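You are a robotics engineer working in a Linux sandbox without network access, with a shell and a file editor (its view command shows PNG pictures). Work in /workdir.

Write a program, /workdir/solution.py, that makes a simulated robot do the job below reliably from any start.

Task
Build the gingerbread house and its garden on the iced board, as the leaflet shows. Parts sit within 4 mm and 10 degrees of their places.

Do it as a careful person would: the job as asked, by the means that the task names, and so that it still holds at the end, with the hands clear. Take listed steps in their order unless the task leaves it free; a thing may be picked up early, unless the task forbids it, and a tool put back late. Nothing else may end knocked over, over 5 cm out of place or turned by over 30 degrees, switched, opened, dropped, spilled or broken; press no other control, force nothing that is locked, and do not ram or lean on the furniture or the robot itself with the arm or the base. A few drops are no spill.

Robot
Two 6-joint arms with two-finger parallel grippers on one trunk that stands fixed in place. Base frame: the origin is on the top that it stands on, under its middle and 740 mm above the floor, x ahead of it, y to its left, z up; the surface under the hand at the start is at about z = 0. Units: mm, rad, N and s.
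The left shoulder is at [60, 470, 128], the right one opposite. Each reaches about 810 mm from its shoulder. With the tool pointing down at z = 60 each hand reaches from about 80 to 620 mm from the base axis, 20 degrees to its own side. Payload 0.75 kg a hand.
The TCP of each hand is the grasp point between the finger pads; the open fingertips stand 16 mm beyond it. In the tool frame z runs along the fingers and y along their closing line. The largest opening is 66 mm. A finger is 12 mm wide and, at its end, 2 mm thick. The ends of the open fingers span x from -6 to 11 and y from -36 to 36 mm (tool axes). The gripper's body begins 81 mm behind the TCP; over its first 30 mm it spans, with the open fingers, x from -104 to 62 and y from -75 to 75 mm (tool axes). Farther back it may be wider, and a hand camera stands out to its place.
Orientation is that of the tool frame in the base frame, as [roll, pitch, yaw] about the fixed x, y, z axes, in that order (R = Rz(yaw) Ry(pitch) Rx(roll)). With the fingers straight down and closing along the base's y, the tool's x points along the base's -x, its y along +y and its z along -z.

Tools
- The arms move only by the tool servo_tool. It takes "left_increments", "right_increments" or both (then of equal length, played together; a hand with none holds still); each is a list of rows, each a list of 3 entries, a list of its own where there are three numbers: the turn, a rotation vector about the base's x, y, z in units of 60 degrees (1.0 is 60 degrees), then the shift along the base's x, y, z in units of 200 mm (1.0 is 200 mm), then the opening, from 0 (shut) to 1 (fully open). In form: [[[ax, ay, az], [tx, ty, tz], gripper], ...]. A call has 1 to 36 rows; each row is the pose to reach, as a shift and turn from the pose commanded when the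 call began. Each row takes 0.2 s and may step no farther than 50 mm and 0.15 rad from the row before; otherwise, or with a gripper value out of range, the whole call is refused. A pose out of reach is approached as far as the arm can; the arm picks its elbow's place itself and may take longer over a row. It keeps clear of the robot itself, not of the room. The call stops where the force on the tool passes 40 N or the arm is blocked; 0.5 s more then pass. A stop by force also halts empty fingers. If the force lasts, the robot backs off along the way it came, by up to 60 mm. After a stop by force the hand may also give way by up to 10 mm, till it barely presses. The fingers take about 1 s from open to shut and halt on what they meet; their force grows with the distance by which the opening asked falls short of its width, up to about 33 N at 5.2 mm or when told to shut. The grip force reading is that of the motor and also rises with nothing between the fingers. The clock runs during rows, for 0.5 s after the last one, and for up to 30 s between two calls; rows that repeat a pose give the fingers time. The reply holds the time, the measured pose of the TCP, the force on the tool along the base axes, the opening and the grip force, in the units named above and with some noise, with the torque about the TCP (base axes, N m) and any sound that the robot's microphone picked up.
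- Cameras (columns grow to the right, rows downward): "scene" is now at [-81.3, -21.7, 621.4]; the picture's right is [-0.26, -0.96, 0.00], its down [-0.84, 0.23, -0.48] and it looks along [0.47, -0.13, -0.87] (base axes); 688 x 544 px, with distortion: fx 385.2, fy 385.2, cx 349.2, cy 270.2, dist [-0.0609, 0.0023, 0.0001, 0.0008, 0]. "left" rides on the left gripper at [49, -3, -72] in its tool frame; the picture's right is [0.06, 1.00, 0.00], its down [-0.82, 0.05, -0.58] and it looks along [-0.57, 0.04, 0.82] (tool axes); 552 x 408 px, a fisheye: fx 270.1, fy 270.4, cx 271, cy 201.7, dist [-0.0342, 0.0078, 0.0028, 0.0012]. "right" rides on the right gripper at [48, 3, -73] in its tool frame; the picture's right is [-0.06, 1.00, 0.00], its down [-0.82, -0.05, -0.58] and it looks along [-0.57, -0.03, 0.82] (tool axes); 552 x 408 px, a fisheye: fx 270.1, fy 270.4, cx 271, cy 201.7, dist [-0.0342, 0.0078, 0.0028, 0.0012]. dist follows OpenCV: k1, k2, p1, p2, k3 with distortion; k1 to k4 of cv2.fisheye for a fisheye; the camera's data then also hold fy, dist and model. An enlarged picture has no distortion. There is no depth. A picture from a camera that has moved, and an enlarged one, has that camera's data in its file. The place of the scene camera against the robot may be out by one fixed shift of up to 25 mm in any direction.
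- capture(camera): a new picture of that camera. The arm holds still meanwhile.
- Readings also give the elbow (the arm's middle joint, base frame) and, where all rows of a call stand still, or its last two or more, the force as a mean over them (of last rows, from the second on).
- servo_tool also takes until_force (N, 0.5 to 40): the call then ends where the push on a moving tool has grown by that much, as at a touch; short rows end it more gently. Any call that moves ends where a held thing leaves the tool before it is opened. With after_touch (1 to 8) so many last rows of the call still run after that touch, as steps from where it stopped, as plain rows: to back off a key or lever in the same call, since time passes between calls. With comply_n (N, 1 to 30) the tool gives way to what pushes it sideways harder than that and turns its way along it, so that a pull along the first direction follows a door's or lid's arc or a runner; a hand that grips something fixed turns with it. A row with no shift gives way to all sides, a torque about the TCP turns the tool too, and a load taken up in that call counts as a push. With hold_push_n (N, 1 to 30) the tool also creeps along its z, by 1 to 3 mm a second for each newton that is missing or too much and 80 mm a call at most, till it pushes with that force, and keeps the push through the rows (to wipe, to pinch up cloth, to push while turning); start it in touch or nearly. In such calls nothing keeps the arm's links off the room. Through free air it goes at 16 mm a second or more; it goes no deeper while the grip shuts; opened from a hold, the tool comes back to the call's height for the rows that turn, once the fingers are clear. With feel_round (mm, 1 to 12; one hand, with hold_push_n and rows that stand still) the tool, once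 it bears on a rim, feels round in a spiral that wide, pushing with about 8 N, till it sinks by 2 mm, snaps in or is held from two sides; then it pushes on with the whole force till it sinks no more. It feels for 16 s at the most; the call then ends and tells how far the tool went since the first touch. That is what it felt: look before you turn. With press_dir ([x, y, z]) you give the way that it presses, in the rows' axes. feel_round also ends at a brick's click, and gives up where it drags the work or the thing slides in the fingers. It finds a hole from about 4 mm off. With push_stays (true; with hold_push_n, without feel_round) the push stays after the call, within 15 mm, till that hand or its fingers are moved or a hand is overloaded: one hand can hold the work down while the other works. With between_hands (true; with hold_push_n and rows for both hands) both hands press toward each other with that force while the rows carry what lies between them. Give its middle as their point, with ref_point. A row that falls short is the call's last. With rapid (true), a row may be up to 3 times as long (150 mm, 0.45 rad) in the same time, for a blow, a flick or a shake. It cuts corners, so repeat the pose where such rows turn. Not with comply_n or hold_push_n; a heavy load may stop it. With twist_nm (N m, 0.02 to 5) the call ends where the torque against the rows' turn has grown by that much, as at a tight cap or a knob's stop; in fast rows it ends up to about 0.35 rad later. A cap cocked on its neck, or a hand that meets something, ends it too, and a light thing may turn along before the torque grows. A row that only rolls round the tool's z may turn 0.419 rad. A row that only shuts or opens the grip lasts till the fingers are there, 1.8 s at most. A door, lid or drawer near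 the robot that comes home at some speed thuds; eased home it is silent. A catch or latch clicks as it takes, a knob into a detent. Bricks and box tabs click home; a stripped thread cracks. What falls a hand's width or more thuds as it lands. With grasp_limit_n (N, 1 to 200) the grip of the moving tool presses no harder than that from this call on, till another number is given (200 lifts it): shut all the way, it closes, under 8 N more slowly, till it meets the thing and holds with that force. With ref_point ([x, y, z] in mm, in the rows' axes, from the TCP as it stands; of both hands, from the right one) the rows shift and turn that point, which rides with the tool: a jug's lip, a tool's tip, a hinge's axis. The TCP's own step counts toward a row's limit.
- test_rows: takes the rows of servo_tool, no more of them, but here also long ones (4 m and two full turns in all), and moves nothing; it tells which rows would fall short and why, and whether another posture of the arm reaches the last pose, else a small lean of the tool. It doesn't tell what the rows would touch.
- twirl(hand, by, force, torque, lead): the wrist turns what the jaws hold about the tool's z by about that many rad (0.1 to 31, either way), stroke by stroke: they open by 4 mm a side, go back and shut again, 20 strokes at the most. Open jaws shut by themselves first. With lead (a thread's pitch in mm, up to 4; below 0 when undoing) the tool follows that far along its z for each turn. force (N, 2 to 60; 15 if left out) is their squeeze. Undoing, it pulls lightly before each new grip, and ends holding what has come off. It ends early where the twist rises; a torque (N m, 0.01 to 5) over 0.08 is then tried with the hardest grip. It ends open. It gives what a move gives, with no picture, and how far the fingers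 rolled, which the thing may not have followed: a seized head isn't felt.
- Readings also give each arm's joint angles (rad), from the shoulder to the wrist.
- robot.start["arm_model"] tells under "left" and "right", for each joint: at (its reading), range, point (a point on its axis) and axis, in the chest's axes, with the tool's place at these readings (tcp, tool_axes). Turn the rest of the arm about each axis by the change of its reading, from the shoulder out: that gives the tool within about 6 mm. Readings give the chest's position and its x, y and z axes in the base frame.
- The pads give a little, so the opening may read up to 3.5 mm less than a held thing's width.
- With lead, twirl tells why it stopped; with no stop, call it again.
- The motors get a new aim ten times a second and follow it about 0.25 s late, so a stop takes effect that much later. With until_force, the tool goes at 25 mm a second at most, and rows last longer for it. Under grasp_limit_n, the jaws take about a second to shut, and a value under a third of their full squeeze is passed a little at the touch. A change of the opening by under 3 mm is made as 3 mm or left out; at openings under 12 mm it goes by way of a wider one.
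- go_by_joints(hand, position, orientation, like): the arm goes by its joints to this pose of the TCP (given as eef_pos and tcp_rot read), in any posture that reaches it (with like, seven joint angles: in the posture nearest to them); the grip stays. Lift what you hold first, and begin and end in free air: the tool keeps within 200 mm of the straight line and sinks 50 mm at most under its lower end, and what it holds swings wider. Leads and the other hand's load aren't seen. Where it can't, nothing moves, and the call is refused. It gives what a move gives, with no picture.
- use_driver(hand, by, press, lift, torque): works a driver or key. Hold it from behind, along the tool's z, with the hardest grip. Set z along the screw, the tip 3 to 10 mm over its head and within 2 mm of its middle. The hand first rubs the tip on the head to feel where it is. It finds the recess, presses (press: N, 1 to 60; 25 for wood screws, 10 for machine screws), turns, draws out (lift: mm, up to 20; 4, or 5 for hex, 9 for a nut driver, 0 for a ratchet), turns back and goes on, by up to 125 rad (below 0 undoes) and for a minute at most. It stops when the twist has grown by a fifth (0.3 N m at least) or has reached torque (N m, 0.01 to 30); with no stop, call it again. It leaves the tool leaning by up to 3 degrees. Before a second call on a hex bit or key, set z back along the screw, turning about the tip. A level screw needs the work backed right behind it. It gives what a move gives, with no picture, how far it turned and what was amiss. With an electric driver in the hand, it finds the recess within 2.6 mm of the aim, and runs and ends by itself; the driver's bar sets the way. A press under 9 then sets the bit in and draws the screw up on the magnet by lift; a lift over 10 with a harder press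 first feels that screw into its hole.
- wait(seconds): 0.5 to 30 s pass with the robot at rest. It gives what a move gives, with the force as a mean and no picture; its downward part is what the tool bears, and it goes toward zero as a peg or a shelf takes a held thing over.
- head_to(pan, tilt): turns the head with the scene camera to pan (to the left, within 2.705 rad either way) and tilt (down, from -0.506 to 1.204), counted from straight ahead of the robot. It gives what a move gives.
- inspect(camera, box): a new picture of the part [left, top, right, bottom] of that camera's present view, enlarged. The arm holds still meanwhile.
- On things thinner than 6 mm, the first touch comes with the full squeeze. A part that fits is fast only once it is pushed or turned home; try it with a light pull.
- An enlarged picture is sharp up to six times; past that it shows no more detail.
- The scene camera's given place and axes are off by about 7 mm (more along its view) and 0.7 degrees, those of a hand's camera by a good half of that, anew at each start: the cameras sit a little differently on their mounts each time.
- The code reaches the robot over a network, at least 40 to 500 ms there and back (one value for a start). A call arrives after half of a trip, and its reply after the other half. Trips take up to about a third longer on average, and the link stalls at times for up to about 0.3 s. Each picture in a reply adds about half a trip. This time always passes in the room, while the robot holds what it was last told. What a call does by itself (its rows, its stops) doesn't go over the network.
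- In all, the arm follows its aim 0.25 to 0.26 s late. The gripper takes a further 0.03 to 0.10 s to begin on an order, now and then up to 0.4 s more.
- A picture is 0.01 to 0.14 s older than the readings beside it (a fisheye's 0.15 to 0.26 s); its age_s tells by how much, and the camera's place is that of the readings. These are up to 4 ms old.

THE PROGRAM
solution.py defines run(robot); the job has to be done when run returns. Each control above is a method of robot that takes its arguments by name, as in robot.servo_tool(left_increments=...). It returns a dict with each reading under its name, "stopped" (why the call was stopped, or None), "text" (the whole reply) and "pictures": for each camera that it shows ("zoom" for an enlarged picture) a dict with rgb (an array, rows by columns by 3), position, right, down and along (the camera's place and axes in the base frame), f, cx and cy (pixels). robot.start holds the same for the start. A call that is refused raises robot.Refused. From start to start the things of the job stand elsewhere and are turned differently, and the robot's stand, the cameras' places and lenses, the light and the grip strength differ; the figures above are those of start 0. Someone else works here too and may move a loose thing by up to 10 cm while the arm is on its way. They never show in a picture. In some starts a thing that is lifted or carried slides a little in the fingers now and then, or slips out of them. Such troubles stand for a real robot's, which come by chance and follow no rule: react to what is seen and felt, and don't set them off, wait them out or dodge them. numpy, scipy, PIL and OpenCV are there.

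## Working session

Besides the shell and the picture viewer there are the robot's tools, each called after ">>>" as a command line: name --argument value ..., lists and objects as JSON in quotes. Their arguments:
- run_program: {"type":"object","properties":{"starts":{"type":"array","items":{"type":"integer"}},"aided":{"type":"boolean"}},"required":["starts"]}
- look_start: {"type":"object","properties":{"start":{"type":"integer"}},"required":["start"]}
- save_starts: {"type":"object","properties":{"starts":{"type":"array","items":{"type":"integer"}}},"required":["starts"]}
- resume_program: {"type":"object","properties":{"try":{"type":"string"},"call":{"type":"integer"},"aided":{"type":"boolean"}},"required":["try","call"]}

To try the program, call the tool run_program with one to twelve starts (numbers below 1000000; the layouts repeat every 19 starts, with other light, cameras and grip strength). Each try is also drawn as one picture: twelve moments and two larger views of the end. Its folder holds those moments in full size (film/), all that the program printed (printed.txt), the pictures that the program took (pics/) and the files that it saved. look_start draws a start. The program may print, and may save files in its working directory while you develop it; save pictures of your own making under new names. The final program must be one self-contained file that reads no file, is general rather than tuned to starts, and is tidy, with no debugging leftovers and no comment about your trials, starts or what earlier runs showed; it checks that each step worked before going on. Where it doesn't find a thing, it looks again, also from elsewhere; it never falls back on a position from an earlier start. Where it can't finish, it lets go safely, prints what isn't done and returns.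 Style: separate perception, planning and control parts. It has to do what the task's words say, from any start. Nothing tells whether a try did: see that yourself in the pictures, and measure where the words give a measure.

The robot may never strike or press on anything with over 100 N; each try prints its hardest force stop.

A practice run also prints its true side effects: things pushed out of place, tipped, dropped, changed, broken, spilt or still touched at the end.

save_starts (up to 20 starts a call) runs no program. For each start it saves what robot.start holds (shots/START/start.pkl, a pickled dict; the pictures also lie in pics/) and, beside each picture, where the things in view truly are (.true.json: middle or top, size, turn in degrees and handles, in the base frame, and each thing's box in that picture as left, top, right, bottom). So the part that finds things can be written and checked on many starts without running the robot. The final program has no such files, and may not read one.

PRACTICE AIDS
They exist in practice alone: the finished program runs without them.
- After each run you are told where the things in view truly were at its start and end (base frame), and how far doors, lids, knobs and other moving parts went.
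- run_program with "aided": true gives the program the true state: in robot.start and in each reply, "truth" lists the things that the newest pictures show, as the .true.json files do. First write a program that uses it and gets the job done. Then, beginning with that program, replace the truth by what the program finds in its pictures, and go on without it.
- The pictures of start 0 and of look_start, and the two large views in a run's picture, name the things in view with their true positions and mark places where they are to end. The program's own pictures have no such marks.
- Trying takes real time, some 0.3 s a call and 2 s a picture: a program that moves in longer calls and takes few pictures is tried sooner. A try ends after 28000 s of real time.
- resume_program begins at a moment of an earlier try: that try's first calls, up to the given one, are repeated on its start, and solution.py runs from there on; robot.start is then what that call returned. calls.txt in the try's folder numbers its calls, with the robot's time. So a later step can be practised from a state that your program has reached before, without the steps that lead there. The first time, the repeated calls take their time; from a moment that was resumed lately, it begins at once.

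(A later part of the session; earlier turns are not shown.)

```bash
cd /workdir; cat src/00_head.py src/10_shapes.py src/40_planning.py
```

```text
"""Build the gingerbread house and its garden on the iced board.

The file has five parts: geometry and shapes, perception, planning, control, and the job itself.
Lengths are in mm and angles in rad. A pose is a 4 x 4 matrix, and a twist is a shift followed by a turn.
"""
import contextlib
import functools
import itertools
from collections import namedtuple

import cv2
import numpy as np
from scipy.linalg import block_diag
from scipy.spatial import ConvexHull
from scipy.spatial.transform import Rotation


# ======================================================================================================================
# Geometry
# ======================================================================================================================

DEG = np.pi / 180
UP = np.array([0.0, 0.0, 1.0])


def shift(x=0.0, y=0.0, z=0.0):
    pose = np.eye(4)
    pose[:3, 3] = x, y, z
    return pose


def turn(x=0.0, y=0.0, z=0.0):
    """The pose of a rotation vector."""
    pose = np.eye(4)
    pose[:3, :3] = cv2.Rodrigues(np.array([x, y, z], float))[0]
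    return pose


def from_twist(twist):
    return shift(*twist[:3]) @ turn(*twist[3:])


def to_twist(pose):
    return np.r_[pose[:3, 3], Rotation.from_matrix(pose[:3, :3]).as_rotvec()]


def inverse(pose):
    result = np.eye(4)
    result[:3, :3] = pose[:3, :3].T
    result[:3, 3] = -pose[:3, :3].T @ pose[:3, 3]
    return result


def between(start, end):
    """The twist, in the axes of start, that leads to end."""
    return to_twist(inverse(start) @ end)


def blend(start, end, share):
    return start @ from_twist(share * between(start, end))


def apply(pose, points):
    return np.asarray(points) @ pose[:3, :3].T + pose[:3, 3]


def unit(vectors):
    return vectors / np.maximum(np.linalg.norm(vectors, axis=-1, keepdims=True), 1e-9)


def yaw_of(pose):
    return np.arctan2(pose[1, 0], pose[0, 0])


def spread(shifts, turns):
    """The covariance of a twist from its standard deviations in mm and degrees."""
    return np.diag(np.r_[np.broadcast_to(shifts, 3), np.broadcast_to(turns, 3) * DEG] ** 2)


def carry_twist(pose):
    """The matrix that re-expresses a twist of a frame as one of the frame at the given pose in it."""
    back = pose[:3, :3].T
    return np.block([[back, -back @ np.cross(np.eye(3), pose[:3, 3])], [np.zeros((3, 3)), back]])


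class Shape:
    """A rigid thing as a union of coloured convex solids, each given by the points that span it."""

    def __init__(self, solids, trim=()):
        solids, self.bulk = [*solids, *trim], len(solids)
        self.points = np.concatenate([points for points, _ in solids])
        self.colours = np.array([colour for _, colour in solids])
        self.centres = np.array([points.mean(0) for points, _ in solids])
        self.radii = np.array([np.linalg.norm(points - points.mean(0), axis=1).max() for points, _ in solids])
        self.planes, edges, first = [], [], 0
        for index, (points, _) in enumerate(solids):
            hull = ConvexHull(points)
            self.planes.append(np.unique(hull.equations.round(4), axis=0))
            for face, corner in itertools.product(range(len(hull.simplices)), range(3)):
                other = hull.neighbors[face, corner]
                if other > face and hull.equations[face, :3] @ hull.equations[other, :3] < 0.9999:
                    a, b = np.delete(hull.simplices[face], corner)
                    cuts = int(np.linalg.norm(points[a] - points[b]) / 8) + 1
                    edges += [(index, first + a, first + b, k / cuts, (k + 1) / cuts,
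                               *hull.equations[face], *hull.equations[other]) for k in range(cuts)]
            first += len(points)
        edges = np.array(edges)
        self.edge_solid, self.edge_points = edges[:, 0].astype(int), edges[:, 1:3].astype(int)
        self.edge_span, self.edge_faces = edges[:, 3:5], edges[:, 5:].reshape(-1, 2, 4)
        self.low, self.high = self.points.min(0), self.points.max(0)
        self.centre, self.radius = (self.low + self.high) / 2, np.linalg.norm(self.high - self.low) / 2

    def along_edges(self, edges, shares):
        a, b = self.points[self.edge_points[edges, 0]], self.points[self.edge_points[edges, 1]]
        return a + (b - a) * shares[:, None]

    def cast(self, eye, rays, trim=True):
        """The distance along each unit ray to the first solid that it meets, and that solid's colour."""
        depths, colours = np.full(len(rays), np.inf), np.full(len(rays), -1)
        offsets = self.centres - eye
        near = (offsets ** 2).sum(1)[:, None] - np.maximum(offsets @ rays.T, 0) ** 2 < self.radii[:, None] ** 2
        for index in np.flatnonzero(near.any(1)[:None if trim else self.bulk]):
            chosen, planes = np.flatnonzero(near[index]), self.planes[index]
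            slopes = rays[chosen] @ planes[:, :3].T + 1e-12
            crossings = -(planes[:, :3] @ eye + planes[:, 3]) / slopes
            enter = np.where(slopes < 0, crossings, -np.inf).max(1)
            leave = np.where(slopes > 0, crossings, np.inf).min(1)
            hit = (enter < leave) & (enter > 0) & (enter < depths[chosen])
            depths[chosen[hit]], colours[chosen[hit]] = enter[hit], self.colours[index]
        return depths, colours

    def clearance(self, points):
        """How far each point lies outside the solids, the trim left out."""
        return np.min([(points @ planes[:, :3].T + planes[:, 3]).max(1) for planes in self.planes[:self.bulk]], axis=0)


# ======================================================================================================================
# Shapes of the things. Each stands on its origin, with x along its width, y to its back and z up.
# ======================================================================================================================

WHITE, BLUE, BROWN, WOOD, RED, YELLOW, GREEN, BLACK, CRIMSON, MARBLE = range(10)
THICKNESS = 6.8
SIDES = (-1, 1)


def box(xs, ys, zs, colour):
    return np.array(list(itertools.product(xs, ys, zs)), float), colour


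def rounded_box(xs, ys, zs, radius, colour):
    middle = np.mean([xs, ys, zs], axis=1)
    half = np.maximum(np.ptp([xs, ys, zs], axis=1) / 2 - radius, 0.01)
    corner = unit(np.array([[2, 0, 0], [0, 2, 0], [0, 0, 2], [1, 1, 0], [1, 0, 1], [0, 1, 1], [1, 1, 1]], float))
    signs = np.array(list(itertools.product(SIDES, repeat=3)))
    return (middle + signs[:, None] * (half + radius * corner)).reshape(-1, 3), colour


def turned(profile, colour):
    """A solid of revolution from (radius, z) pairs."""
    angles = np.arange(20) * np.pi / 10
    return np.array([(r * np.cos(a), r * np.sin(a), z) for r, z in profile for a in angles]), colour


def slab(outline, colour, ys):
    return np.array([(x, y, z) for x, z in outline for y in ys], float), colour


def mirror(outline):
    return [(-x, z) for x, z in outline]


def biscuit(middles=(), pairs=()):
    """An upright biscuit from the right halves of convex outlines on its middle line and from paired outlines."""
    outlines = [half + mirror(half) for half in middles] + list(pairs) + [mirror(outline) for outline in pairs]
    return [slab(outline, BROWN, np.multiply(SIDES, THICKNESS / 2)) for outline in outlines]


def stroke(start, end, width):
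    start, end = np.array(start, float), np.array(end, float)
    across = unit(end - start)[::-1] * (-width / 2, width / 2)
    return [start + across, end + across, end - across, start - across]


def icing(outlines, colour=WHITE):
    """Icing on both faces of an upright biscuit, mirrored where it lies beside the middle line."""
    outlines = [*outlines, *(mirror(outline) for outline in outlines if min(x for x, _ in outline) > -3)]
    return [slab(outline, colour, side * (THICKNESS / 2 + np.array([0, 0.55])))
            for outline in outlines for side in SIDES]


def square(x, z, size):
    return [(x + i * size / 2, z + j * size / 2) for i, j in itertools.product(SIDES, SIDES)]


def ring(x, y, z, radius, tube):
    angles, section = np.arange(17) * np.pi / 8, np.arange(8) * np.pi / 4
    radii = radius + tube * np.cos(section)
    loops = [np.c_[x + radii * np.cos(a), y + radii * np.sin(a), z + tube * np.sin(section)] for a in angles]
    return [(np.r_[a, b], WHITE) for a, b in zip(loops, loops[1:])]


def board_layout():
    """The middles of the seats on the board."""
    return dict(top=13.3, house=50.0, wall=43.5, gable=43.5, tree=(101.0, 50.0), man=(-88.0, -42.0),
                fence=(88.0, -94.0), snowman=(88.0, -42.0), path=(26.0, -26.0, 33.0))


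def board_solids():
    seats = board_layout()
    top, house, wall, gable = (seats[name] for name in ("top", "house", "wall", "gable"))
    width, beside = 6.3, 7.2

    def bead(x, y, length, lengthwise):
        half = np.array([length, width])[::1 if lengthwise else -1] / 2
        return rounded_box((x - half[0], x + half[0]), (y - half[1], y + half[1]), (top - 0.7, top + 8.7), 2.5, WHITE)

    def socket(x, y, length):
        return [solid for side in SIDES for solid in (bead(x, y + side * beside, length, True),
                                                      bead(x + side * (length / 2 + 2.9), y, 16.4, False))]

    beads = socket(*seats["man"], 38.5)
    rings = ring(*seats["snowman"], top + 2.2, 16.2, 2.5)
    for side in SIDES:
        beads += socket(side * seats["tree"][0], seats["tree"][1], 26.5)
        beads += socket(side * seats["fence"][0], seats["fence"][1], 60.4)
        for end in SIDES:
            beads += [bead(side * 33.6, house + end * (gable + beside), 37.0, True),
                      bead(side * 25.6, house + end * (gable - beside), 21.0, True),
                      bead(side * 54.2, house + end * gable, 11.8, False),
                      bead(side * wall + end * beside, house, 59.9, False)]
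        x, y, pitch = seats["path"]
        for row in range(3):
            rings += ring(side * x, y - row * pitch, top + 2.2, 12.7, 2.6)
    glaze = box(np.multiply(SIDES, 129.0), np.multiply(SIDES, 112.0), (top - 1, top), BLUE)
    return [rounded_box((-132, 132), (-115, 115), (0.7, top - 0.8), 1.4, CRIMSON), glaze, *beads], rings


def gable_solids(door):
    apex, foot, shoulder, eave, notch = (0, 103.8), (49.9, 0), (49.9, 34.4), (67.7, 43.8), (64.5, 49.4)
    hook = [eave, (73.8, 51.0), (69.3, 54.3), notch]
    lines = [stroke((0, 96.8), (57.6, 48.2), 1.5)]
    if not door:
        return (biscuit([[foot, shoulder], [shoulder, eave, notch, apex]], [hook]),
                icing(lines + [square(20.1, 32.1, 19.8)]))
    half, spring = 13.1, 38.6
    arch = [(np.cos(a), np.sin(a)) for a in np.arange(4) * np.pi / 6]
    inner = [(half * c, spring + half * s) for c, s in arch]
    piping = [((half + 3.4) * c, spring + (half + 2.3) * s) for c, s in arch]
    slope = [(x, apex[1] + (notch[1] - apex[1]) * x / notch[0]) for x, _ in inner]
    pairs = [hook, [(half, 0), foot, shoulder, inner[0]], [inner[0], shoulder, eave, notch, slope[0]]]
    pairs += [inner[k:k + 2] + slope[k:k + 2] for k in range(3)]
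    lines += [stroke(a, b, 1.8) for a, b in zip([(piping[0][0], 10.9)] + piping, piping)]
    return biscuit(pairs=pairs), icing(lines + [square(0, 72.5, 17.6)])


def wall_solids():
    half = 38.3
    return biscuit([[(half, 0), (half, 59.6)]]), icing([square(17.0, 30.3, 19.6)])


def tree_solids():
    trunk, low, middle, high = 12.0, 14.3, 34.3, 54.4
    tiers = [[(trunk, 0), (trunk, low)], [(24.6, low), (10.7, middle)], [(19.7, middle), (8.8, high)],
             [(13.7, high), (0, 79.6)]]
    garlands = [((0, 18.1), (18.0, 21.1)), ((0, 26.2), (10.9, 29.1)), ((0, 38.2), (13.9, 41.1)),
                ((0, 46.2), (7.9, 49.1)), ((0, 58.2), (8.9, 61.1))]
    return biscuit(tiers), icing([stroke(a, b, 1.3) for a, b in garlands], GREEN)


def man_solids():
    waist, chest, arm, reach, head = (11.0, 27.5), 47.7, 41.0, 19.0, 57.0
    quarter = [(np.cos(a), np.sin(a)) for a in np.arange(-3, 4) * np.pi / 6]
    middles = [[(0, 17.0), waist, (waist[0], chest)], [(reach + 5.5 * c, arm + 5.2 * s) for c, s in quarter],
               [(11.5 * c, head + 11.6 * s) for c, s in quarter]]
    leg = [(3.1, 0), (17.9, 0), waist, (0, 18.3)]
    return biscuit(middles, [leg]), icing([stroke((19.1, arm - 3.9), (19.0, arm + 4.0), 1.9)])


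def fence_solids():
    half, rail, shoulder, top, pitch, width = 28.9, 18.9, 31.6, 36.9, 16.0, 4.9
    xs = (pitch / 2, pitch * 3 / 2)
    pickets = [[(x - width, rail), (x + width, rail), (x + width, shoulder), (x, top), (x - width, shoulder)]
               for x in xs]
    lines = [stroke((x, 11.9), (x, 31.9), 1.9) for x in xs] + [stroke((0, 16.0), (27.0, 16.0), 1.6)]
    return biscuit([[(half, 0), (half, rail)]], pickets), icing(lines)


def roof_solids():
    thick = 5.4
    knob = turned([(8.9, thick), (9.0, 15.6), (8.6, 17.1), (5.0, 20.0)], RED)
    lattice, pitch, across, along = [], 22.0, 31.0, 55.1
    for side, row in itertools.product(SIDES, range(-3, 4)):
        xs = max(-across, -along - row * pitch), min(across, along - row * pitch)
        line = stroke(*[(side * x, x + row * pitch) for x in xs], 1.7)
        lattice.append((np.array([(x, y, thick + z) for x, y in line for z in (0, 0.8)]), WHITE))
    return [box(np.multiply(SIDES, 40.9), np.multiply(SIDES, 58.9), (0, thick), BROWN), knob], lattice


def chimney_solids():
    half, deep, notch, top = 15.7, 10.9, 11.3, 34.5
    leg = [(half, 0), (half, top), (0, top), (0, notch)]
    cap = rounded_box(np.multiply(SIDES, 16.8), np.multiply(SIDES, 11.9), (top, 40.0), 2, WHITE)
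    return [slab(leg, BROWN, (-deep, deep)), slab(mirror(leg), BROWN, (-deep, deep)), cap], []


def snowman_solids():
    neck, brim = 21.0, 36.0
    return [turned([(10.0, 0), (12.5, 3.1), (12.5, 15.4), (9.0, neck)], WHITE),
            turned([(10.2, neck), (10.4, 24.1)], RED), turned([(9.1, neck), (10.5, brim)], WHITE),
            turned([(10.4, brim), (10.5, 38.4)], BLACK), turned([(6.2, brim), (6.5, 47.2)], BLACK)], []


def gumdrop_solids(colour):
    return [turned([(8.9, 0), (8.6, 9.4), (7.9, 11.7), (6.5, 14.9), (3.0, 16.6)], colour)], []


def rack_layout():
    """The height of a rack's grooves, and their spacing."""
    return 9.2, 42.0


def rack_solids(grooves):
    floor, pitch = rack_layout()
    xs = np.multiply(SIDES, 54.7 if grooves == 4 else 33.8)
    ys = (np.arange(grooves) - (grooves - 1) / 2) * pitch
    base = box(xs, (ys[0] - 13.7, ys[-1] + 13.3), (0, floor), WOOD)
    return [base] + [box(xs, (y + side * 4.9, y + side * 12.1), (floor, 19.0), WOOD) for y in ys for side in SIDES], []


def finger_solids(side):
    """A finger in the tool's axes, with its pad on the plane y = 0."""
    sections = [(16, -1.8, 8.1, 0, 1.7), (-45, -24.1, 20.1, 6.1, 28.6)]
    return [(np.array([(x, side * y, z) for z, *sizes in sections for x in sizes[:2] for y in sizes[2:]]), BLACK)], []


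def hand_boxes():
    """The gripper behind its fingers, in the tool's axes: rail, wrist, and the two cameras."""
    return [((-30, 30), (-75, 75), (-105, -81)), ((-36, 36), (-38, 38), (-235, -105)),
< truncated lines 339-536 >
... gable's icing. Else one stands behind each rear corner.
        """
        house, top = board_layout()["house"] * self.way[1, 1], board_layout()["top"]
        if bare and abs(house) > 1:
            places, opening, lead = {("left", "right"): (0, house + 22, top + 3)}, 50, 5
            ways = itertools.product(range(-40, 11, 5), [0], (-90, 90))
        else:
            left, rear = self.sign * (22 - self.across), -self.along - 19
            places, opening, lead = {("left",): (left, rear, 5), ("right",): (-left, rear, 5)}, 4, 16
            ways = itertools.product((0, 10, 20), range(-30, 31, 10), range(0, 360, 15))
        poses = np.array([turn(pitch * DEG, roll * DEG) @ turn(z=yaw * DEG) @ TOOL_DOWN @ shift(-3, 0, -16)
                          for pitch, roll, yaw in ways])
        same = np.ones(len(poses))
        return {sides: Grasps(self.way @ shift(*place) @ poses, (opening - 2 * FINGER_GAP) * same, 30 * same, 0 * same)
                for sides, place in places.items()}, lead


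@functools.cache
def skin(name):
    """Points all over a part, some 8 mm apart."""
    shape = SHAPES[name]
    axes = [np.linspace(low, high, int((high - low) / 8) + 2) for low, high in zip(shape.low, shape.high)]
    points = np.stack(np.meshgrid(*axes), -1).reshape(-1, 3)
    return points[shape.clearance(points) < 4]


def some(grasps, chosen):
    return Grasps(*(values[chosen] for values in grasps))


def cheapest(grasps, most=None):
    """The possible ones of the grasps, by rising cost."""
    return some(grasps, np.argsort(grasps.costs)[:np.isfinite(grasps.costs).sum()][:most])


class Heights:
    """The height of what stands at each cell of the work area, and the greatest heights within growing radii."""

    CELL, RADII, FAR = 1.5, np.array([1, 2, 3, 4, 6, 8, 11, 14]), 21.0
    SIZE = (np.ptp(WORK_AREA, axis=0) / CELL).astype(int)
    PLACES = WORK_AREA[0] + CELL * (np.moveaxis(np.indices(SIZE), 0, -1) + 0.5)

    def __init__(self, clutter, bodies):
        top = clutter.copy()
        for body in bodies:
            low, high = self.cells(body.points.min(0)), self.cells(body.points.max(0)) + 1
            window = slice(low[0], high[0]), slice(low[1], high[1])
            eye = np.r_[body.centre[:2], 1e5]
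            rays = unit(np.c_[self.PLACES[window].reshape(-1, 2) - eye[:2], np.full(top[window].size, -eye[2])])
            depths = body.shape.cast(apply(inverse(body.world), eye), rays @ body.world[:3, :3], False)[0]
            top[window] = np.maximum(top[window], (eye[2] + depths * rays[:, 2]).reshape(top[window].shape))
        discs = (cv2.getStructuringElement(cv2.MORPH_ELLIPSE, (2 * radius + 1,) * 2) for radius in self.RADII)
        self.levels = np.stack([cv2.dilate(top, disc) for disc in discs], -1)
        self.gaps = np.float32([-np.inf, *self.CELL * self.RADII[:-1]])

    @classmethod
    def of_clutter(cls, novelty, columns):
        """The heights of unknown things. Whatever seems very tall is a leaflet, which leans back from its foot."""
        heights = novelty.clutter(cls.PLACES.reshape(-1, 2)).reshape(cls.SIZE)
        for column in columns:
            heights[np.linalg.norm(cls.PLACES - column.centre[:2], axis=2) < column.shape.high[0] + 25] = 0
        tall = ~widen(~widen(heights > 200, 14), 14)
        heights[widen(tall, 14) & (heights > 15)] = 15
        return np.where(tall, 45 + 2.1 * cls.CELL * tall.cumsum(0), heights).astype(np.float32)

    def cells(self, points):
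        return np.clip((points[..., :2] - WORK_AREA[0]) / self.CELL, 0, self.SIZE - 1).astype(int)

    def is_bare(self, points, level):
        """Whether nothing stands within the radius of that level of the points."""
        cells = self.cells(points)
        return self.levels[cells[..., 0], cells[..., 1], level] < 1

    def clearance(self, points):
        cells = self.cells(points)
        above = points[..., 2:] - self.levels[cells[..., 0], cells[..., 1]]
        return np.minimum(np.maximum(above, self.gaps).min(-1), self.FAR)


class Planner:
    """Chooses grasps, goals and paths among the things of one height map. A cost of inf means that it can't be done."""

    DETOUR, BRUSH, CROSSING = 2.0, 8.0, 20.0

    def __init__(self, heights, arms):
        self.heights, self.arms = heights, arms

    def clearances(self, arm, joints, openings, cargo=np.zeros((0, 3))):
        """The clearances of the gripper's points, and the least of those of the forearm and of what is carried."""
        _, elbow, wrist, tool = arm.linkage.links(joints + arm.model.bend(joints))
        tool = arm.model.foot @ tool
        forearm = apply(arm.model.foot, np.linspace(wrist, elbow, 12, axis=-2)[..., :9, :]) - 32 * UP
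        cargo = cargo @ np.swapaxes(tool[..., :3, :3], -1, -2) + tool[..., None, :3, 3]
        return (self.heights.clearance(gripper_points(tool, openings)),
                self.heights.clearance(np.concatenate([forearm, cargo], -2)).min(-1))

    def leeway(self, arm, joints, openings, give=0):
        """The clearance of gripper and forearm as a multiple of what they need, up to 2."""
        hand, forearm = self.clearances(arm, joints, openings)
        return np.minimum(np.minimum(((hand + give) / CLOUD_NEEDS).min(-1), forearm / 10), 2)

    def column(self, arm, joints, opening, cargo):
        """Joint angles from a posture straight up, with a step aside at first if things are near."""
        asides = pixel_grid(*[np.arange(-8, 9, 4)] * 2).reshape(-1, 2)
        columns = np.array([arm.linkage.raised(joints, np.arange(20.0, 261, 20), aside) for aside in asides])
        hand, rest = self.clearances(arm, columns, opening, cargo)
        margins = np.minimum((hand - CLOUD_NEEDS).min(-1), rest - 2).clip(-5, 5).sum(1)
        return np.r_[joints[None], columns[(margins - 0.3 * np.linalg.norm(asides, axis=1)).argmax()]]

    def route(self, arm, start, goal, opening, cargo):
        """The legs of a way between two sets of joint angles: up, across and down. None if there is no such way."""
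        def clearance(joints):
            hand, rest = self.clearances(arm, joints, opening, cargo)
            return np.minimum(hand.min(-1), rest)

        ends = []
        for end in (start, goal):
            column = self.column(arm, end, opening, cargo)
            leeway = self.leeway(arm, column, opening)
            is_free = leeway >= 0.7 * np.clip(leeway[0], 0, 1)
            is_free[0] |= end is start
            ends.append(column[is_free.cumprod(dtype=bool)])
        best, needed = (8, None), self.CROSSING
        for up, down in sorted(itertools.product(*(range(len(column)) for column in ends)), key=sum):
            steps = int(np.abs(ends[0][up] - ends[1][down]).max() / 0.025) + 2
            across = np.linspace(ends[0][up], ends[1][down], steps)
            if clearance(across[::4]).min() > best[0] and (least := clearance(across).min()) > best[0]:
                best = least, [ends[0][:up + 1], across[-1:], ends[1][down::-1]]
            if best[0] >= needed:
                break
        return best[1]

    def costs(self, arm, poses, grasps, give=0):
        """For each pose of a part and each grasp, the cost of holding it there and of coming and going."""
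        tools = poses[:, None] @ grasps.poses
        lifted = tools.copy()
        lifted[..., :3, 3] += np.reshape([way_out(pose) for pose in poses], (-1, 1, 3)) * grasps.lifts[:, None]
        joints, lifted = arm.model.joints(tools), arm.model.joints(lifted)
        room = np.minimum(arm.linkage.room(joints), arm.linkage.room(lifted))
        tilts = np.arccos(np.clip(-tools[..., 2, 2], -1, 1))
        costs = np.full(room.shape, np.inf)
        reached = np.argwhere((room > 0.02) & (tilts < 80 * DEG) & (np.abs(joints - lifted).max(-1) < 0.6))
        for first in range(0, len(reached), 1000):
            chosen = tuple(reached[first:first + 1000].T)
            leeway = self.leeway(arm, joints[chosen], grasps.widths[chosen[1]] + 2 * FINGER_GAP, give)
            costs[chosen] = np.where(leeway > 0.7, (2 - leeway) ** 2, np.inf)
        return costs + 0.5 * tilts ** 2 + np.maximum(1 - room / 0.15, 0) ** 2 + arm.aversion(joints)

    def vantage(self, arm, target, tilts=(0.2, 0.6)):
        """The joint angles from which the hand's camera sees the target and the arm's model has the most to learn."""
        sight, tools = inverse(arm.tool.world) @ arm.eye.frame.world, []
        for tilt, heading, yaw, distance in itertools.product(tilts, range(6), np.arange(12) / 2, (270, 340)):
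            attitude = turn(z=heading) @ turn(y=tilt) @ turn(z=yaw) @ TOOL_DOWN @ turn(*to_twist(sight)[3:])
            tools.append(shift(*target) @ attitude @ shift(z=-distance) @ inverse(sight))
        tools, best = np.array(tools), (-np.inf, None)
        joints = arm.model.joints(tools[tools[:, 2, 3] > (150 if arm.model.sightings else 195)])
        joints = joints[arm.linkage.room(joints) > 0.12]
        for posture in joints[self.leeway(arm, joints, FULL_OPENING) >= 2]:
            gain = np.linalg.slogdet(arm.model.doubt(posture))[1] if arm.model.sightings else 0
            best = max(best, (gain - 0.4 * np.abs(posture - arm.joints).max(), posture), key=lambda entry: entry[0])
        return best[1]

    def display(self, arm, eye):
        """The joint angles with which the cargo is shown to a camera, as nearly as can be along the closing line."""
        poses = self.meeting_poses(arm.cargo.name)
        tools = poses @ inverse(arm.cargo.pose)
        sight = np.einsum("ni,nij->nj", unit(tools[:, :3, 3] - eye.frame.world[:3, 3]), tools[:, :3, :3])
        costs = self.costs(arm, poses, arm.held)[:, 0] + 3 * (np.maximum(sight[:, 2], 0.5) - np.abs(sight[:, 1]))
        return arm.model.joints(tools[costs.argmin()]) if np.isfinite(costs.min()) else arm.home

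    def holds(self, part):
        """For each arm, the grasps with the cost of taking the part by them. At need a fingertip may brush a thing."""
        grasps, pose = grasps_of(part.name), part.world[None]
        return {arm: grasps._replace(costs=grasps.costs + np.minimum(
            self.costs(arm, pose, grasps)[0], self.costs(arm, pose, grasps, give=3.5)[0] + self.BRUSH))
            for arm in self.arms}

    def direct(self, holds, goals, kind):
        """The cheapest way to carry a part straight to one of the goals."""
        best = Plan(np.inf)
        for arm, grasps in holds.items():
            grasps = cheapest(grasps)
            totals = grasps.costs + self.costs(arm, goals, grasps)
            if totals.min(initial=np.inf) < best.cost:
                pose, grasp = np.unravel_index(totals.argmin(), totals.shape)
                best = Plan(totals.min(), arm, some(grasps, grasp), goals[pose], kind)
        return best

    def plan(self, name, holds, goal):
        """The cheapest way to the goal: straight there, or by way of the top or the other hand, twice if need be."""
        goals, grasps = goal @ symmetries(name), grasps_of(name)
        best = self.direct(holds, goals, "seat")
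        if best.cost < self.DETOUR + 0.5:
            return best
        takings = {arm: grasps._replace(costs=grasps.costs + self.costs(arm, goals[:2], grasps).min(0))
                   for arm in self.arms}
        best = min(best, *self.detours(name, holds, takings), key=lambda plan: plan.cost)
        if best.arm or name not in BISCUITS:
            return best
        for arm, last in zip(self.arms[::-1], [cheapest(options, 30) for options in takings.values()]):
            onward = (crowding(last, grasps).T + last.costs).min(1, initial=np.inf)
            takings[arm] = grasps._replace(costs=grasps.costs + onward + self.DETOUR)
        return min(self.detours(name, holds, takings), key=lambda plan: plan.cost)

    def rescue(self, part, holds):
        """The way to bring a fallen part, as it lies, to a place where there is more room round it."""
        plan = self.direct(holds, self.free_poses(part.name, shift(*-part.world[:3, 3]) @ part.world), "top")
        return plan._replace(cost=plan.cost + 3 * self.BRUSH)

    def detours(self, name, holds, takings):
        """For each pair of arms, the cheapest change of grasp: in the air for a biscuit, and else on the top."""
        in_air = name in BISCUITS
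        poses, plans = self.meeting_poses(name) if in_air else self.free_poses(name), [Plan(np.inf)]
        for arm, taker in itertools.product(holds, takings):
            first, second = cheapest(holds[arm], 100), cheapest(takings[taker], 100)
            if len(poses) and len(first.poses) and len(second.poses) and not (in_air and arm is taker):
                totals = ((first.costs + self.costs(arm, poses, first))[:, :, None] + self.DETOUR
                          + (second.costs + self.costs(taker, poses, second))[:, None])
                totals += crowding(first, second) if in_air else 0
                pose, grasp, taking = np.unravel_index(totals.argmin(), totals.shape)
                plans.append(Plan(totals.min(), arm, some(first, grasp), poses[pose], "hand" if in_air else "top",
                                  taker, some(second, taking)))
        return plans

    @staticmethod
    def meeting_poses(name):
        return np.array([shift(x, y, 220) @ turn(z=yaw) @ turn(x=lean) @ shift(*-SHAPES[name].centre)
                         for x, y in ((300, 0), (370, 0)) for yaw in np.arange(12) * np.pi / 6
                         for lean in (0, -0.8, 0.8)])

    def free_poses(self, name, attitude=np.eye(4)):
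        """Poses in which a part would rest well clear of other things, between the arms."""
        places = pixel_grid(np.arange(110, 520, 30), np.arange(-390, 391, 30)).reshape(-1, 2)
        disc = pixel_grid(*[np.linspace(-1, 1, 9)] * 2).reshape(-1, 2)
        disc = (SHAPES[name].radius - 3) * disc[np.linalg.norm(disc, axis=1) <= 1]
        places = places[self.heights.is_bare(places[:, None] + disc, -2).all(1)]
        places = places[np.argsort(np.linalg.norm((places - (240, 0)) * (0.6, 1), axis=1))[:24]]
        return np.array([shift(*place) @ turn(z=yaw) @ grounded(name, attitude)
                         for place in places for yaw in np.arange(12) * np.pi / 6]).reshape(-1, 4, 4)


def crowding(grasps, takings):
    """For each pair of grasps on one part, the cost of the two grippers' nearness."""
    costs = np.zeros((len(grasps.poses), len(takings.poses)))
    points = gripper_points(takings.poses, takings.widths + 2 * FINGER_GAP)
    for row, (pose, width) in enumerate(zip(grasps.poses, grasps.widths)):
        local = apply(inverse(pose), points).reshape(-1, 3)
        gaps = [SHAPES["hand"].clearance(local)] + [
            SHAPES[f"finger {side}"].clearance(local - (0, side * width / 2, 0)) for side in SIDES]
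        leeway = (np.min(gaps, axis=0).reshape(points.shape[:2]) / (CLOUD_NEEDS + 3)).min(1)
        costs[row] = np.where(leeway > 1, np.maximum(2 - leeway, 0) ** 2, np.inf)
    return costs
```

```bash
cd /workdir; sed -n 1,330p src/70_job.py
```

```text
# ======================================================================================================================
# The job
# ======================================================================================================================

def misplacement(part, goal):
    """How far a part is from a goal, as a share of what the task allows."""
    twists = np.array([between(pose, part.world) for pose in goal @ symmetries(part.name)])
    distance = np.linalg.norm(part.centre - apply(goal, part.shape.centre))
    angle = np.linalg.norm(twists[:, 3:5] if is_round(part.name) else twists[:, 3:], axis=1).min()
    return max(distance / 4, angle / (10 * DEG))


class Job:
    TRIES, HOVER, STRAY = 10, 13.0, 44.0

    def __init__(self, robot):
        self.robot, self.scene, self.seats = robot, Scene(), leaflet_seats()
        self.arms = [Arm(robot, side) for side in ARM_SIDES]
        self.columns = [Thing("mast")] + [Thing("pedestal", shift(*arm.linkage.shoulder[:2])) for arm in self.arms]
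        self.head, self.clutter, self.advanced = None, np.zeros(Heights.SIZE, np.float32), 0
        self.tries = dict.fromkeys((seat.label for seat in self.seats), 0)

    # Getting ready

    def wake(self):
        """Bring the arms out of the scene camera's way, find the things, and learn the arms' errors."""
        for arm in self.arms:
            rise = np.linspace(0, max(245 - arm.tool.pose[2, 3], 0), 3)
            with contextlib.suppress(Setback):
                arm.follow([arm.linkage.raised(arm.joints, rise), [arm.home]], BRISK)
            arm.eye = Eye(self.robot, arm.side, arm.hand)
            self.scene.grippers += [arm.hand, *arm.fingers]
        for pan, tilt in ((0, 1.05), (0, 1.15), (-0.3, 1.05), (0.3, 1.05), (0, 0.9)):
            if self.scene.board.lost:
                self.robot.head_to(pan=pan, tilt=tilt)
                self.head = Eye(self.robot, "scene")
                self.scene.search(self.head, [self.scene.board])
        if self.scene.board.lost:
            raise Setback("the board isn't to be seen")
        self.scene.level(self.head)
        self.take_stock()
        for arm in self.arms:
            self.calibrate(arm)

    def calibrate(self, arm):
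        """Learn where the hand's camera sits from the fingers, and the arm's errors from the board."""
        for _ in range(14):
            if len(arm.model.sightings) < 6:
                with contextlib.suppress(Setback):
                    self.travel(arm, self.planner(arm).vantage(arm, self.scene.board.centre))
                    if not arm.eye.settled:
                        self.align_eye(arm)
                    if not self.take_bearings(arm):
                        self.take_stock()
        self.take_stock()
        if len(arm.model.sightings) < 3:
            raise Setback(f"the {arm.side} hand's camera doesn't find the board")

    def take_bearings(self, arm):
        """Let the arm's model learn from a picture of the board. Tells whether the board was seen."""
        arm.rest()
        board, arm.tool.doubt = self.scene.board, spread(15, 4)
        fit = Fit([arm.tool], [(arm.eye.view(board.points), [board])], self.scene.bodies)
        spans = np.array([0, 0, 0, 9, 9, 6]) / (1 + len(arm.model.sightings) / 2)
        seen = verdict(fit.scan(arm.eye.frame.world, spans).refine((20, 12, 8, 5, 3)), [board])
        if seen:
            fit.accept()
            arm.model.learn(arm.joints, arm.tool.pose, arm.tool.doubt)
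        LOG("calibrate", arm.side, seen, fit.departure() / np.repeat([1, DEG], 3), fit=fit)
        arm.correct(np.eye(4))
        return seen

    def align_eye(self, arm):
        arm.eye.frame.doubt = spread(3.5, 0.8)
        for opening in (20, 42, FULL_OPENING):
            arm.open(opening)
            arm.rest()
            ends = box((-15, 15), np.multiply(SIDES, opening / 2 + 18), (-22, 22), BLACK)[0]
            fit = Fit([arm.eye.frame], [(arm.eye.view(apply(arm.tool.pose, ends)), arm.fingers)], arm.fingers)
            if verdict(fit.seek(arm.eye.frame.world, (9, 9, 8, 0, 0, 0)), arm.fingers):
                fit.accept()
                arm.eye.settled = True
            else:
                fit.undo()
            LOG("align", arm.side, fit.departure() / np.repeat([1, DEG], 3), fit=fit)

    # Looking and moving

    def take_stock(self):
        """With the arms out of the way, check the known things, search for lost ones and map what else is about."""
        for arm in sorted(self.arms, key=self.check_cargo) * 3:
            if np.abs(arm.joints - arm.home).max() > 0.05:
                with contextlib.suppress(Setback):
                    self.travel(arm, arm.home)
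            self.check_cargo(arm)
        view = self.head.view()
        self.scene.review(self.head, view)
        self.clutter = Heights.of_clutter(Novelty(view, self.scene.bodies), self.columns)

    def check_cargo(self, arm):
        if arm.cargo and arm.width < 0.4 * arm.grasp.widths:
            self.scene.lose(arm.cargo)
            arm.cargo = None
        return arm.cargo is not None

    def hunt(self, name):
        """Search for the lost parts of a name, standing or fallen: with the scene camera, then with the hands' own."""
        parts, board = [part for part in self.scene.things if part.name == name and part.lost], self.scene.board
        around = apply(board.world, [(0, 160, 0), (-210, 110, 0), (210, 110, 0), (0, -60, 0)])
        self.scene.search(self.head, parts, fallen=True)
        for target in [place for part in parts for place in part.haunts[:1]] + list(around):
            if all(part.lost for part in parts):
                with contextlib.suppress(Setback):
                    eye = self.overlook(target).eye
                    for fallen in (False, True):
                        self.scene.search(eye, parts, fallen)
                self.take_stock()

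    def overlook(self, place):
        """Bring a hand's camera over a place, with the fingers out of its view. Gives the arm."""
        for arm in sorted(self.arms, key=lambda arm: np.linalg.norm(arm.linkage.shoulder - place)):
            if (joints := self.planner(arm).vantage(arm, place, (0.1, 0.3))) is not None:
                arm.opening = FULL_OPENING
                self.travel(arm, joints)
                self.sight(arm, place[None], [])
                return arm
        raise Setback("no hand can look there")

    def study(self, part):
        """Fix the pose of a part that may lie anyhow from two cameras. If they disagree, search again from above."""
        views = [self.head.view(surroundings(part.points, 25))]
        arm = self.overlook(part.centre)
        if not self.triangulate(arm, part, views):
            self.scene.lose(part)
            if self.scene.examine(arm.eye, part, part.haunts[0] + 14 * UP, fallen=True):
                self.triangulate(arm, part, views)
        self.take_stock()

    def triangulate(self, arm, part, views):
        """Fit a part to earlier views and to a new one from a hand. Tells whether they agree on it."""
        views = [*views, *self.sight(arm, surroundings(part.points, 7), [arm.eye])]
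        part.doubt_place(8, 6)
        LOG("shot", self, arm, part, views)
        fit = Fit([part, arm.tool], [(view, [part]) for view in views], self.scene.known)
        fit.seek(shift(*part.centre), (18, 18, 20, 0, 0, 0))
        LOG("study", part.name, fit.departure()[:6] / np.repeat([1, DEG], 3), to_twist(part.pose), fit=fit, part=part)
        agreed = False not in [verdict(fit, [part], view) for view in views]
        if not agreed:
            fit.undo()
        return agreed

    def planner(self, arm=None, without=None, planned=()):
        """A planner among the planned and known things but one; for one arm's moves, the other hand is among them."""
        bodies = [*self.columns, *planned, *(self.scene.bodies if arm else self.scene.known)]
        bodies = [body for body in bodies if body is not without and not (arm and body.rides_on(arm.tool))]
        return Planner(Heights(self.clutter, bodies), self.arms)

    def travel(self, arm, joints, descend=True):
        if joints is None:
            raise Setback("the place is out of reach")
        cargo = apply(arm.cargo.pose, skin(arm.cargo.name)) if arm.cargo else np.zeros((0, 3))
        planner, opening = self.planner(arm), arm.opening or arm.width
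        legs = planner.route(arm, arm.joints, joints, opening, cargo)
        if legs is None and joints is arm.home:
            legs = [planner.column(arm, arm.joints, opening, cargo)[:10], [joints]]
        if legs is None:
            arm.mishaps.append(joints)
            raise Setback("there is no free way")
        arm.follow(legs[:None if descend else 2], STEADY if arm.cargo else BRISK)

    def sight(self, arm, focus, eyes):
        """Pictures of some points, with the tool's pose and doubt as the arm's model gives them."""
        arm.rest()
        arm.correct(np.eye(4))
        arm.tool.doubt = arm.model.doubt(arm.joints) + spread(0.6, 0.15)
        return [eye.view(surroundings(focus, 18)) for eye in eyes]

    def sight_both(self, arm, focus):
        return self.sight(arm, focus, (arm.eye, self.head))

    def sight_board(self, arm, focus):
        """Pictures of some points by the board, from which the poses of the board and the tool are corrected.

        Where too little of the board shows, the parts on it count too.
        """
        board, views = self.scene.board, self.sight_both(arm, focus)
        members = self.scene.members(board)
        board.doubt_rest(1)
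        fit = Fit([board, arm.tool], [(view, [board]) for view in views], self.scene.bodies).refine()
        if not all(verdict(fit, [board], view) for view in views):
            fit.undo()
            fit = Fit([board, arm.tool], [(view, members) for view in views], self.scene.bodies).refine()
        LOG("  board", fit.departure()[:6] / np.repeat([1, DEG], 3), arm=arm, fit=fit)
        if verdict(fit, members) is False:
            fit.undo()
            raise Setback("the board isn't where it was")
        fit.accept()
        return views

    def locate(self, arm, part, views, **search):
        """Correct the poses of a part and of the tool from pictures. Gives the verdict on the part."""
        LOG("shot", self, arm, part, views)
        held = part.parent in [other.tool for other in self.arms]
        if held:
            carry = carry_twist(shift(*-PAD) @ part.pose)
            part.doubt = carry @ spread((1, 0.4, 1), 1 if part.name in BISCUITS else 2) @ carry.T
        else:
            part.doubt_rest(2)
        sights = [(view, [part] + arm.fingers * (view.mount is None)) for view in views]
        fit = Fit([part, arm.tool], sights, self.scene.bodies, size_doubt=0.015 if held else 1e-5)
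        fit.seek(part.parent.pose @ shift(*PAD), (16, 0, 16, 0, 12, 0), **search) if held else fit.refine()
        verdicts = [verdict(fit, [part], view) for view in views]
        seen = any(verdicts) or (False if False in verdicts else None)
        LOG("locate", part.name, seen, fit.departure()[:6] / np.repeat([1, DEG], 3), arm=arm, fit=fit, part=part)
        fit.accept() if seen else fit.undo()
        arm.trust_look()
        return seen

    # Handling a part

    def take(self, arm, part, grasp, way):
        """Grip a part, coming from the side to which the way points."""
        arm.opening = opening = min(grasp.widths + 2 * FINGER_GAP, FULL_OPENING)
        self.travel(arm, arm.joints_for(shift(*way) @ part.world @ grasp.poses))
        if self.locate(arm, part, self.sight(arm, part.points, [arm.eye])) is False:
            arm.mishaps.append(arm.joints)
            if part.showing is None and part.parent is None:
                self.scene.lose(part)
            raise Setback(f"the {part.name} isn't where it was")
        tool = part.world @ grasp.poses
        arm.glide([shift(*way) @ tool, tool], SLOW)
        arm.settle(tool, shift(*PAD), (1.8, 1.3, 1.8))
        if np.linalg.norm(arm.miss(tool, shift(*PAD))[:3]) < 3.5:
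            arm.shut(squeeze(part.name))
        LOG("gripped", part.name, arm.width, grasp.widths, arm.miss(tool, shift(*PAD)) / np.repeat([1, DEG], 3))
        if abs(arm.width - grasp.widths + 0.5) > 2.5 + 0.05 * grasp.widths:
            arm.mishaps.append(arm.joints)
            arm.open(opening)
            arm.glide([shift(*way) @ arm.tool.pose], SLOW)
            raise Setback(f"the fingers missed the {part.name}")
        slide = arm.miss(tool, shift(*PAD)) * (1, 0, 1, 0, 1, 0)
        part.parent, part.pose = arm.tool, inverse(grasp.poses @ shift(*PAD) @ from_twist(slide) @ shift(*-PAD))
        arm.cargo, arm.grasp, arm.displays, part.haunts = part, grasp, 0, []

    def release(self, arm, way):
        """Let go of the cargo and draw back along the way."""
        gap, arm.cargo = loosening(arm.cargo.name), None
        if gap:
            arm.open(arm.width + gap)
            arm.glide([shift(*6 * unit(way)) @ arm.tool.pose], GENTLE)
        arm.open(arm.grasp.widths + 2 * FINGER_GAP)
        arm.glide([shift(*way) @ arm.tool.pose], SLOW)

    def look_at_cargo(self, arm, goal, sight, **search):
        """Find how the cargo sits in the fingers. Tells whether it has slid since the last look."""
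        part, before = arm.cargo, arm.cargo.pose
        if not self.check_cargo(arm):
            raise Setback(f"the {part.name} slipped out")
        views = sight(arm, np.r_[part.points, apply(goal, part.shape.points)])
        arm.tool.doubt = arm.tool.doubt + spread(0.015 * np.linalg.norm((goal - part.world)[:3, 3]), 0)
        if self.locate(arm, part, views, **search) is False:
            raise Setback(f"the {part.name} isn't seen in the fingers")
        return np.abs(between(before, part.pose) / np.repeat([1, DEG], 3)).max() > 3

    def display(self, arm):
        """Show the cargo to the scene camera, in case it has slid far."""
        self.travel(arm, self.planner(arm).display(arm, self.head))
        self.look_at_cargo(arm, arm.cargo.world, self.sight_both, leans=(0, -22, 22, -44, 44),
                           shifts=((0, 0, 0), (0, 0, 18), (-18, 0, 9), (18, 0, 9)), margin=7)
        arm.displays += 1

    def set_down(self, arm, goal, aside, parent):
        """Carry the cargo over its goal, line it up by sight, lower it and let go."""
        part, way, sight = arm.cargo, way_out(goal), self.sight_board if parent else self.sight_both
        place, along, low = Frame(goal), aside @ goal[:3, 0] * goal[:3, 0], release_height(part.name)
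        place.attach(parent)

        def tool(height, offset):
            return shift(*height * way + offset) @ place.world @ inverse(part.pose)

        for look in range(4):
            if look < 2:
                self.travel(arm, arm.joints_for(tool(self.HOVER, aside)), descend=look > 0)
            self.scene.suspect(apply(goal, part.shape.centre), part.shape.radius)
            slid = self.look_at_cargo(arm, place.world, sight, margin=7 + 8 * arm.displays)
            if slid and (part.name in BISCUITS or np.isinf(self.planner(arm).costs(arm, place.world[None], arm.held))):
                raise Setback(f"the {part.name} has slid in the fingers")
            stages = [tool(self.HOVER, along), tool(low + 4, along), tool(low, along / 4)]
            if look > 0 and arm.lower(stages, slack=1.2 + 0.7 * look):
                break
        else:
            arm.mishaps.append(arm.joints)
            raise Setback(f"the {part.name} didn't go home")
        part.parent, part.pose, part.showing = parent, place.pose, np.inf
        self.release(arm, arm.grasp.lifts * way)
        if self.locate(arm, part, sight(arm, part.points)) is False:
            raise Setback(f"the {part.name} didn't stay")
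        LOG("placed", part.name, between(place.world, part.world) / np.repeat([1, DEG], 3))

    def hand_over(self, plan):
        giver, part = plan.arm, plan.arm.cargo
        self.travel(giver, giver.joints_for(plan.goal @ inverse(part.pose)))
        self.look_at_cargo(giver, plan.goal, self.sight_both)
        self.take(plan.taker, part, plan.taking, -60 * (part.world @ plan.taking.poses)[:3, 2])
        self.release(giver, -60 * giver.tool.pose[:3, 2])

    def carry_out(self, part, plan, aside=np.zeros(3)):
        if not plan.arm:
            raise Setback(f"the {part.name} can't be brought there")
        arm, board = plan.arm, self.scene.board
        LOG("plan", part.name, arm.side, plan.kind, plan.cost, to_twist(plan.grasp.poses), plan.grasp.lifts)
        if not arm.cargo:
            part.source = part.world
            self.scene.confirm(self.head, part)
            if part.lost:
                raise Setback(f"the {part.name} has moved")
            way = way_out(part.world)
            self.take(arm, part, plan.grasp, plan.grasp.lifts * way)
            arm.glide([shift(*20 * way) @ arm.tool.pose], SLOW)
        if plan.kind == "hand":
            self.hand_over(plan)
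        else:
            self.set_down(arm, plan.goal, board.pose[:3, :3] @ aside, board if plan.kind == "seat" else None)

    def holds(self, part, planner):
        """The ways in which each arm holds a part or could take it."""
        return {arm: arm.held for arm in self.arms if arm.cargo is part} or planner.holds(part)
```

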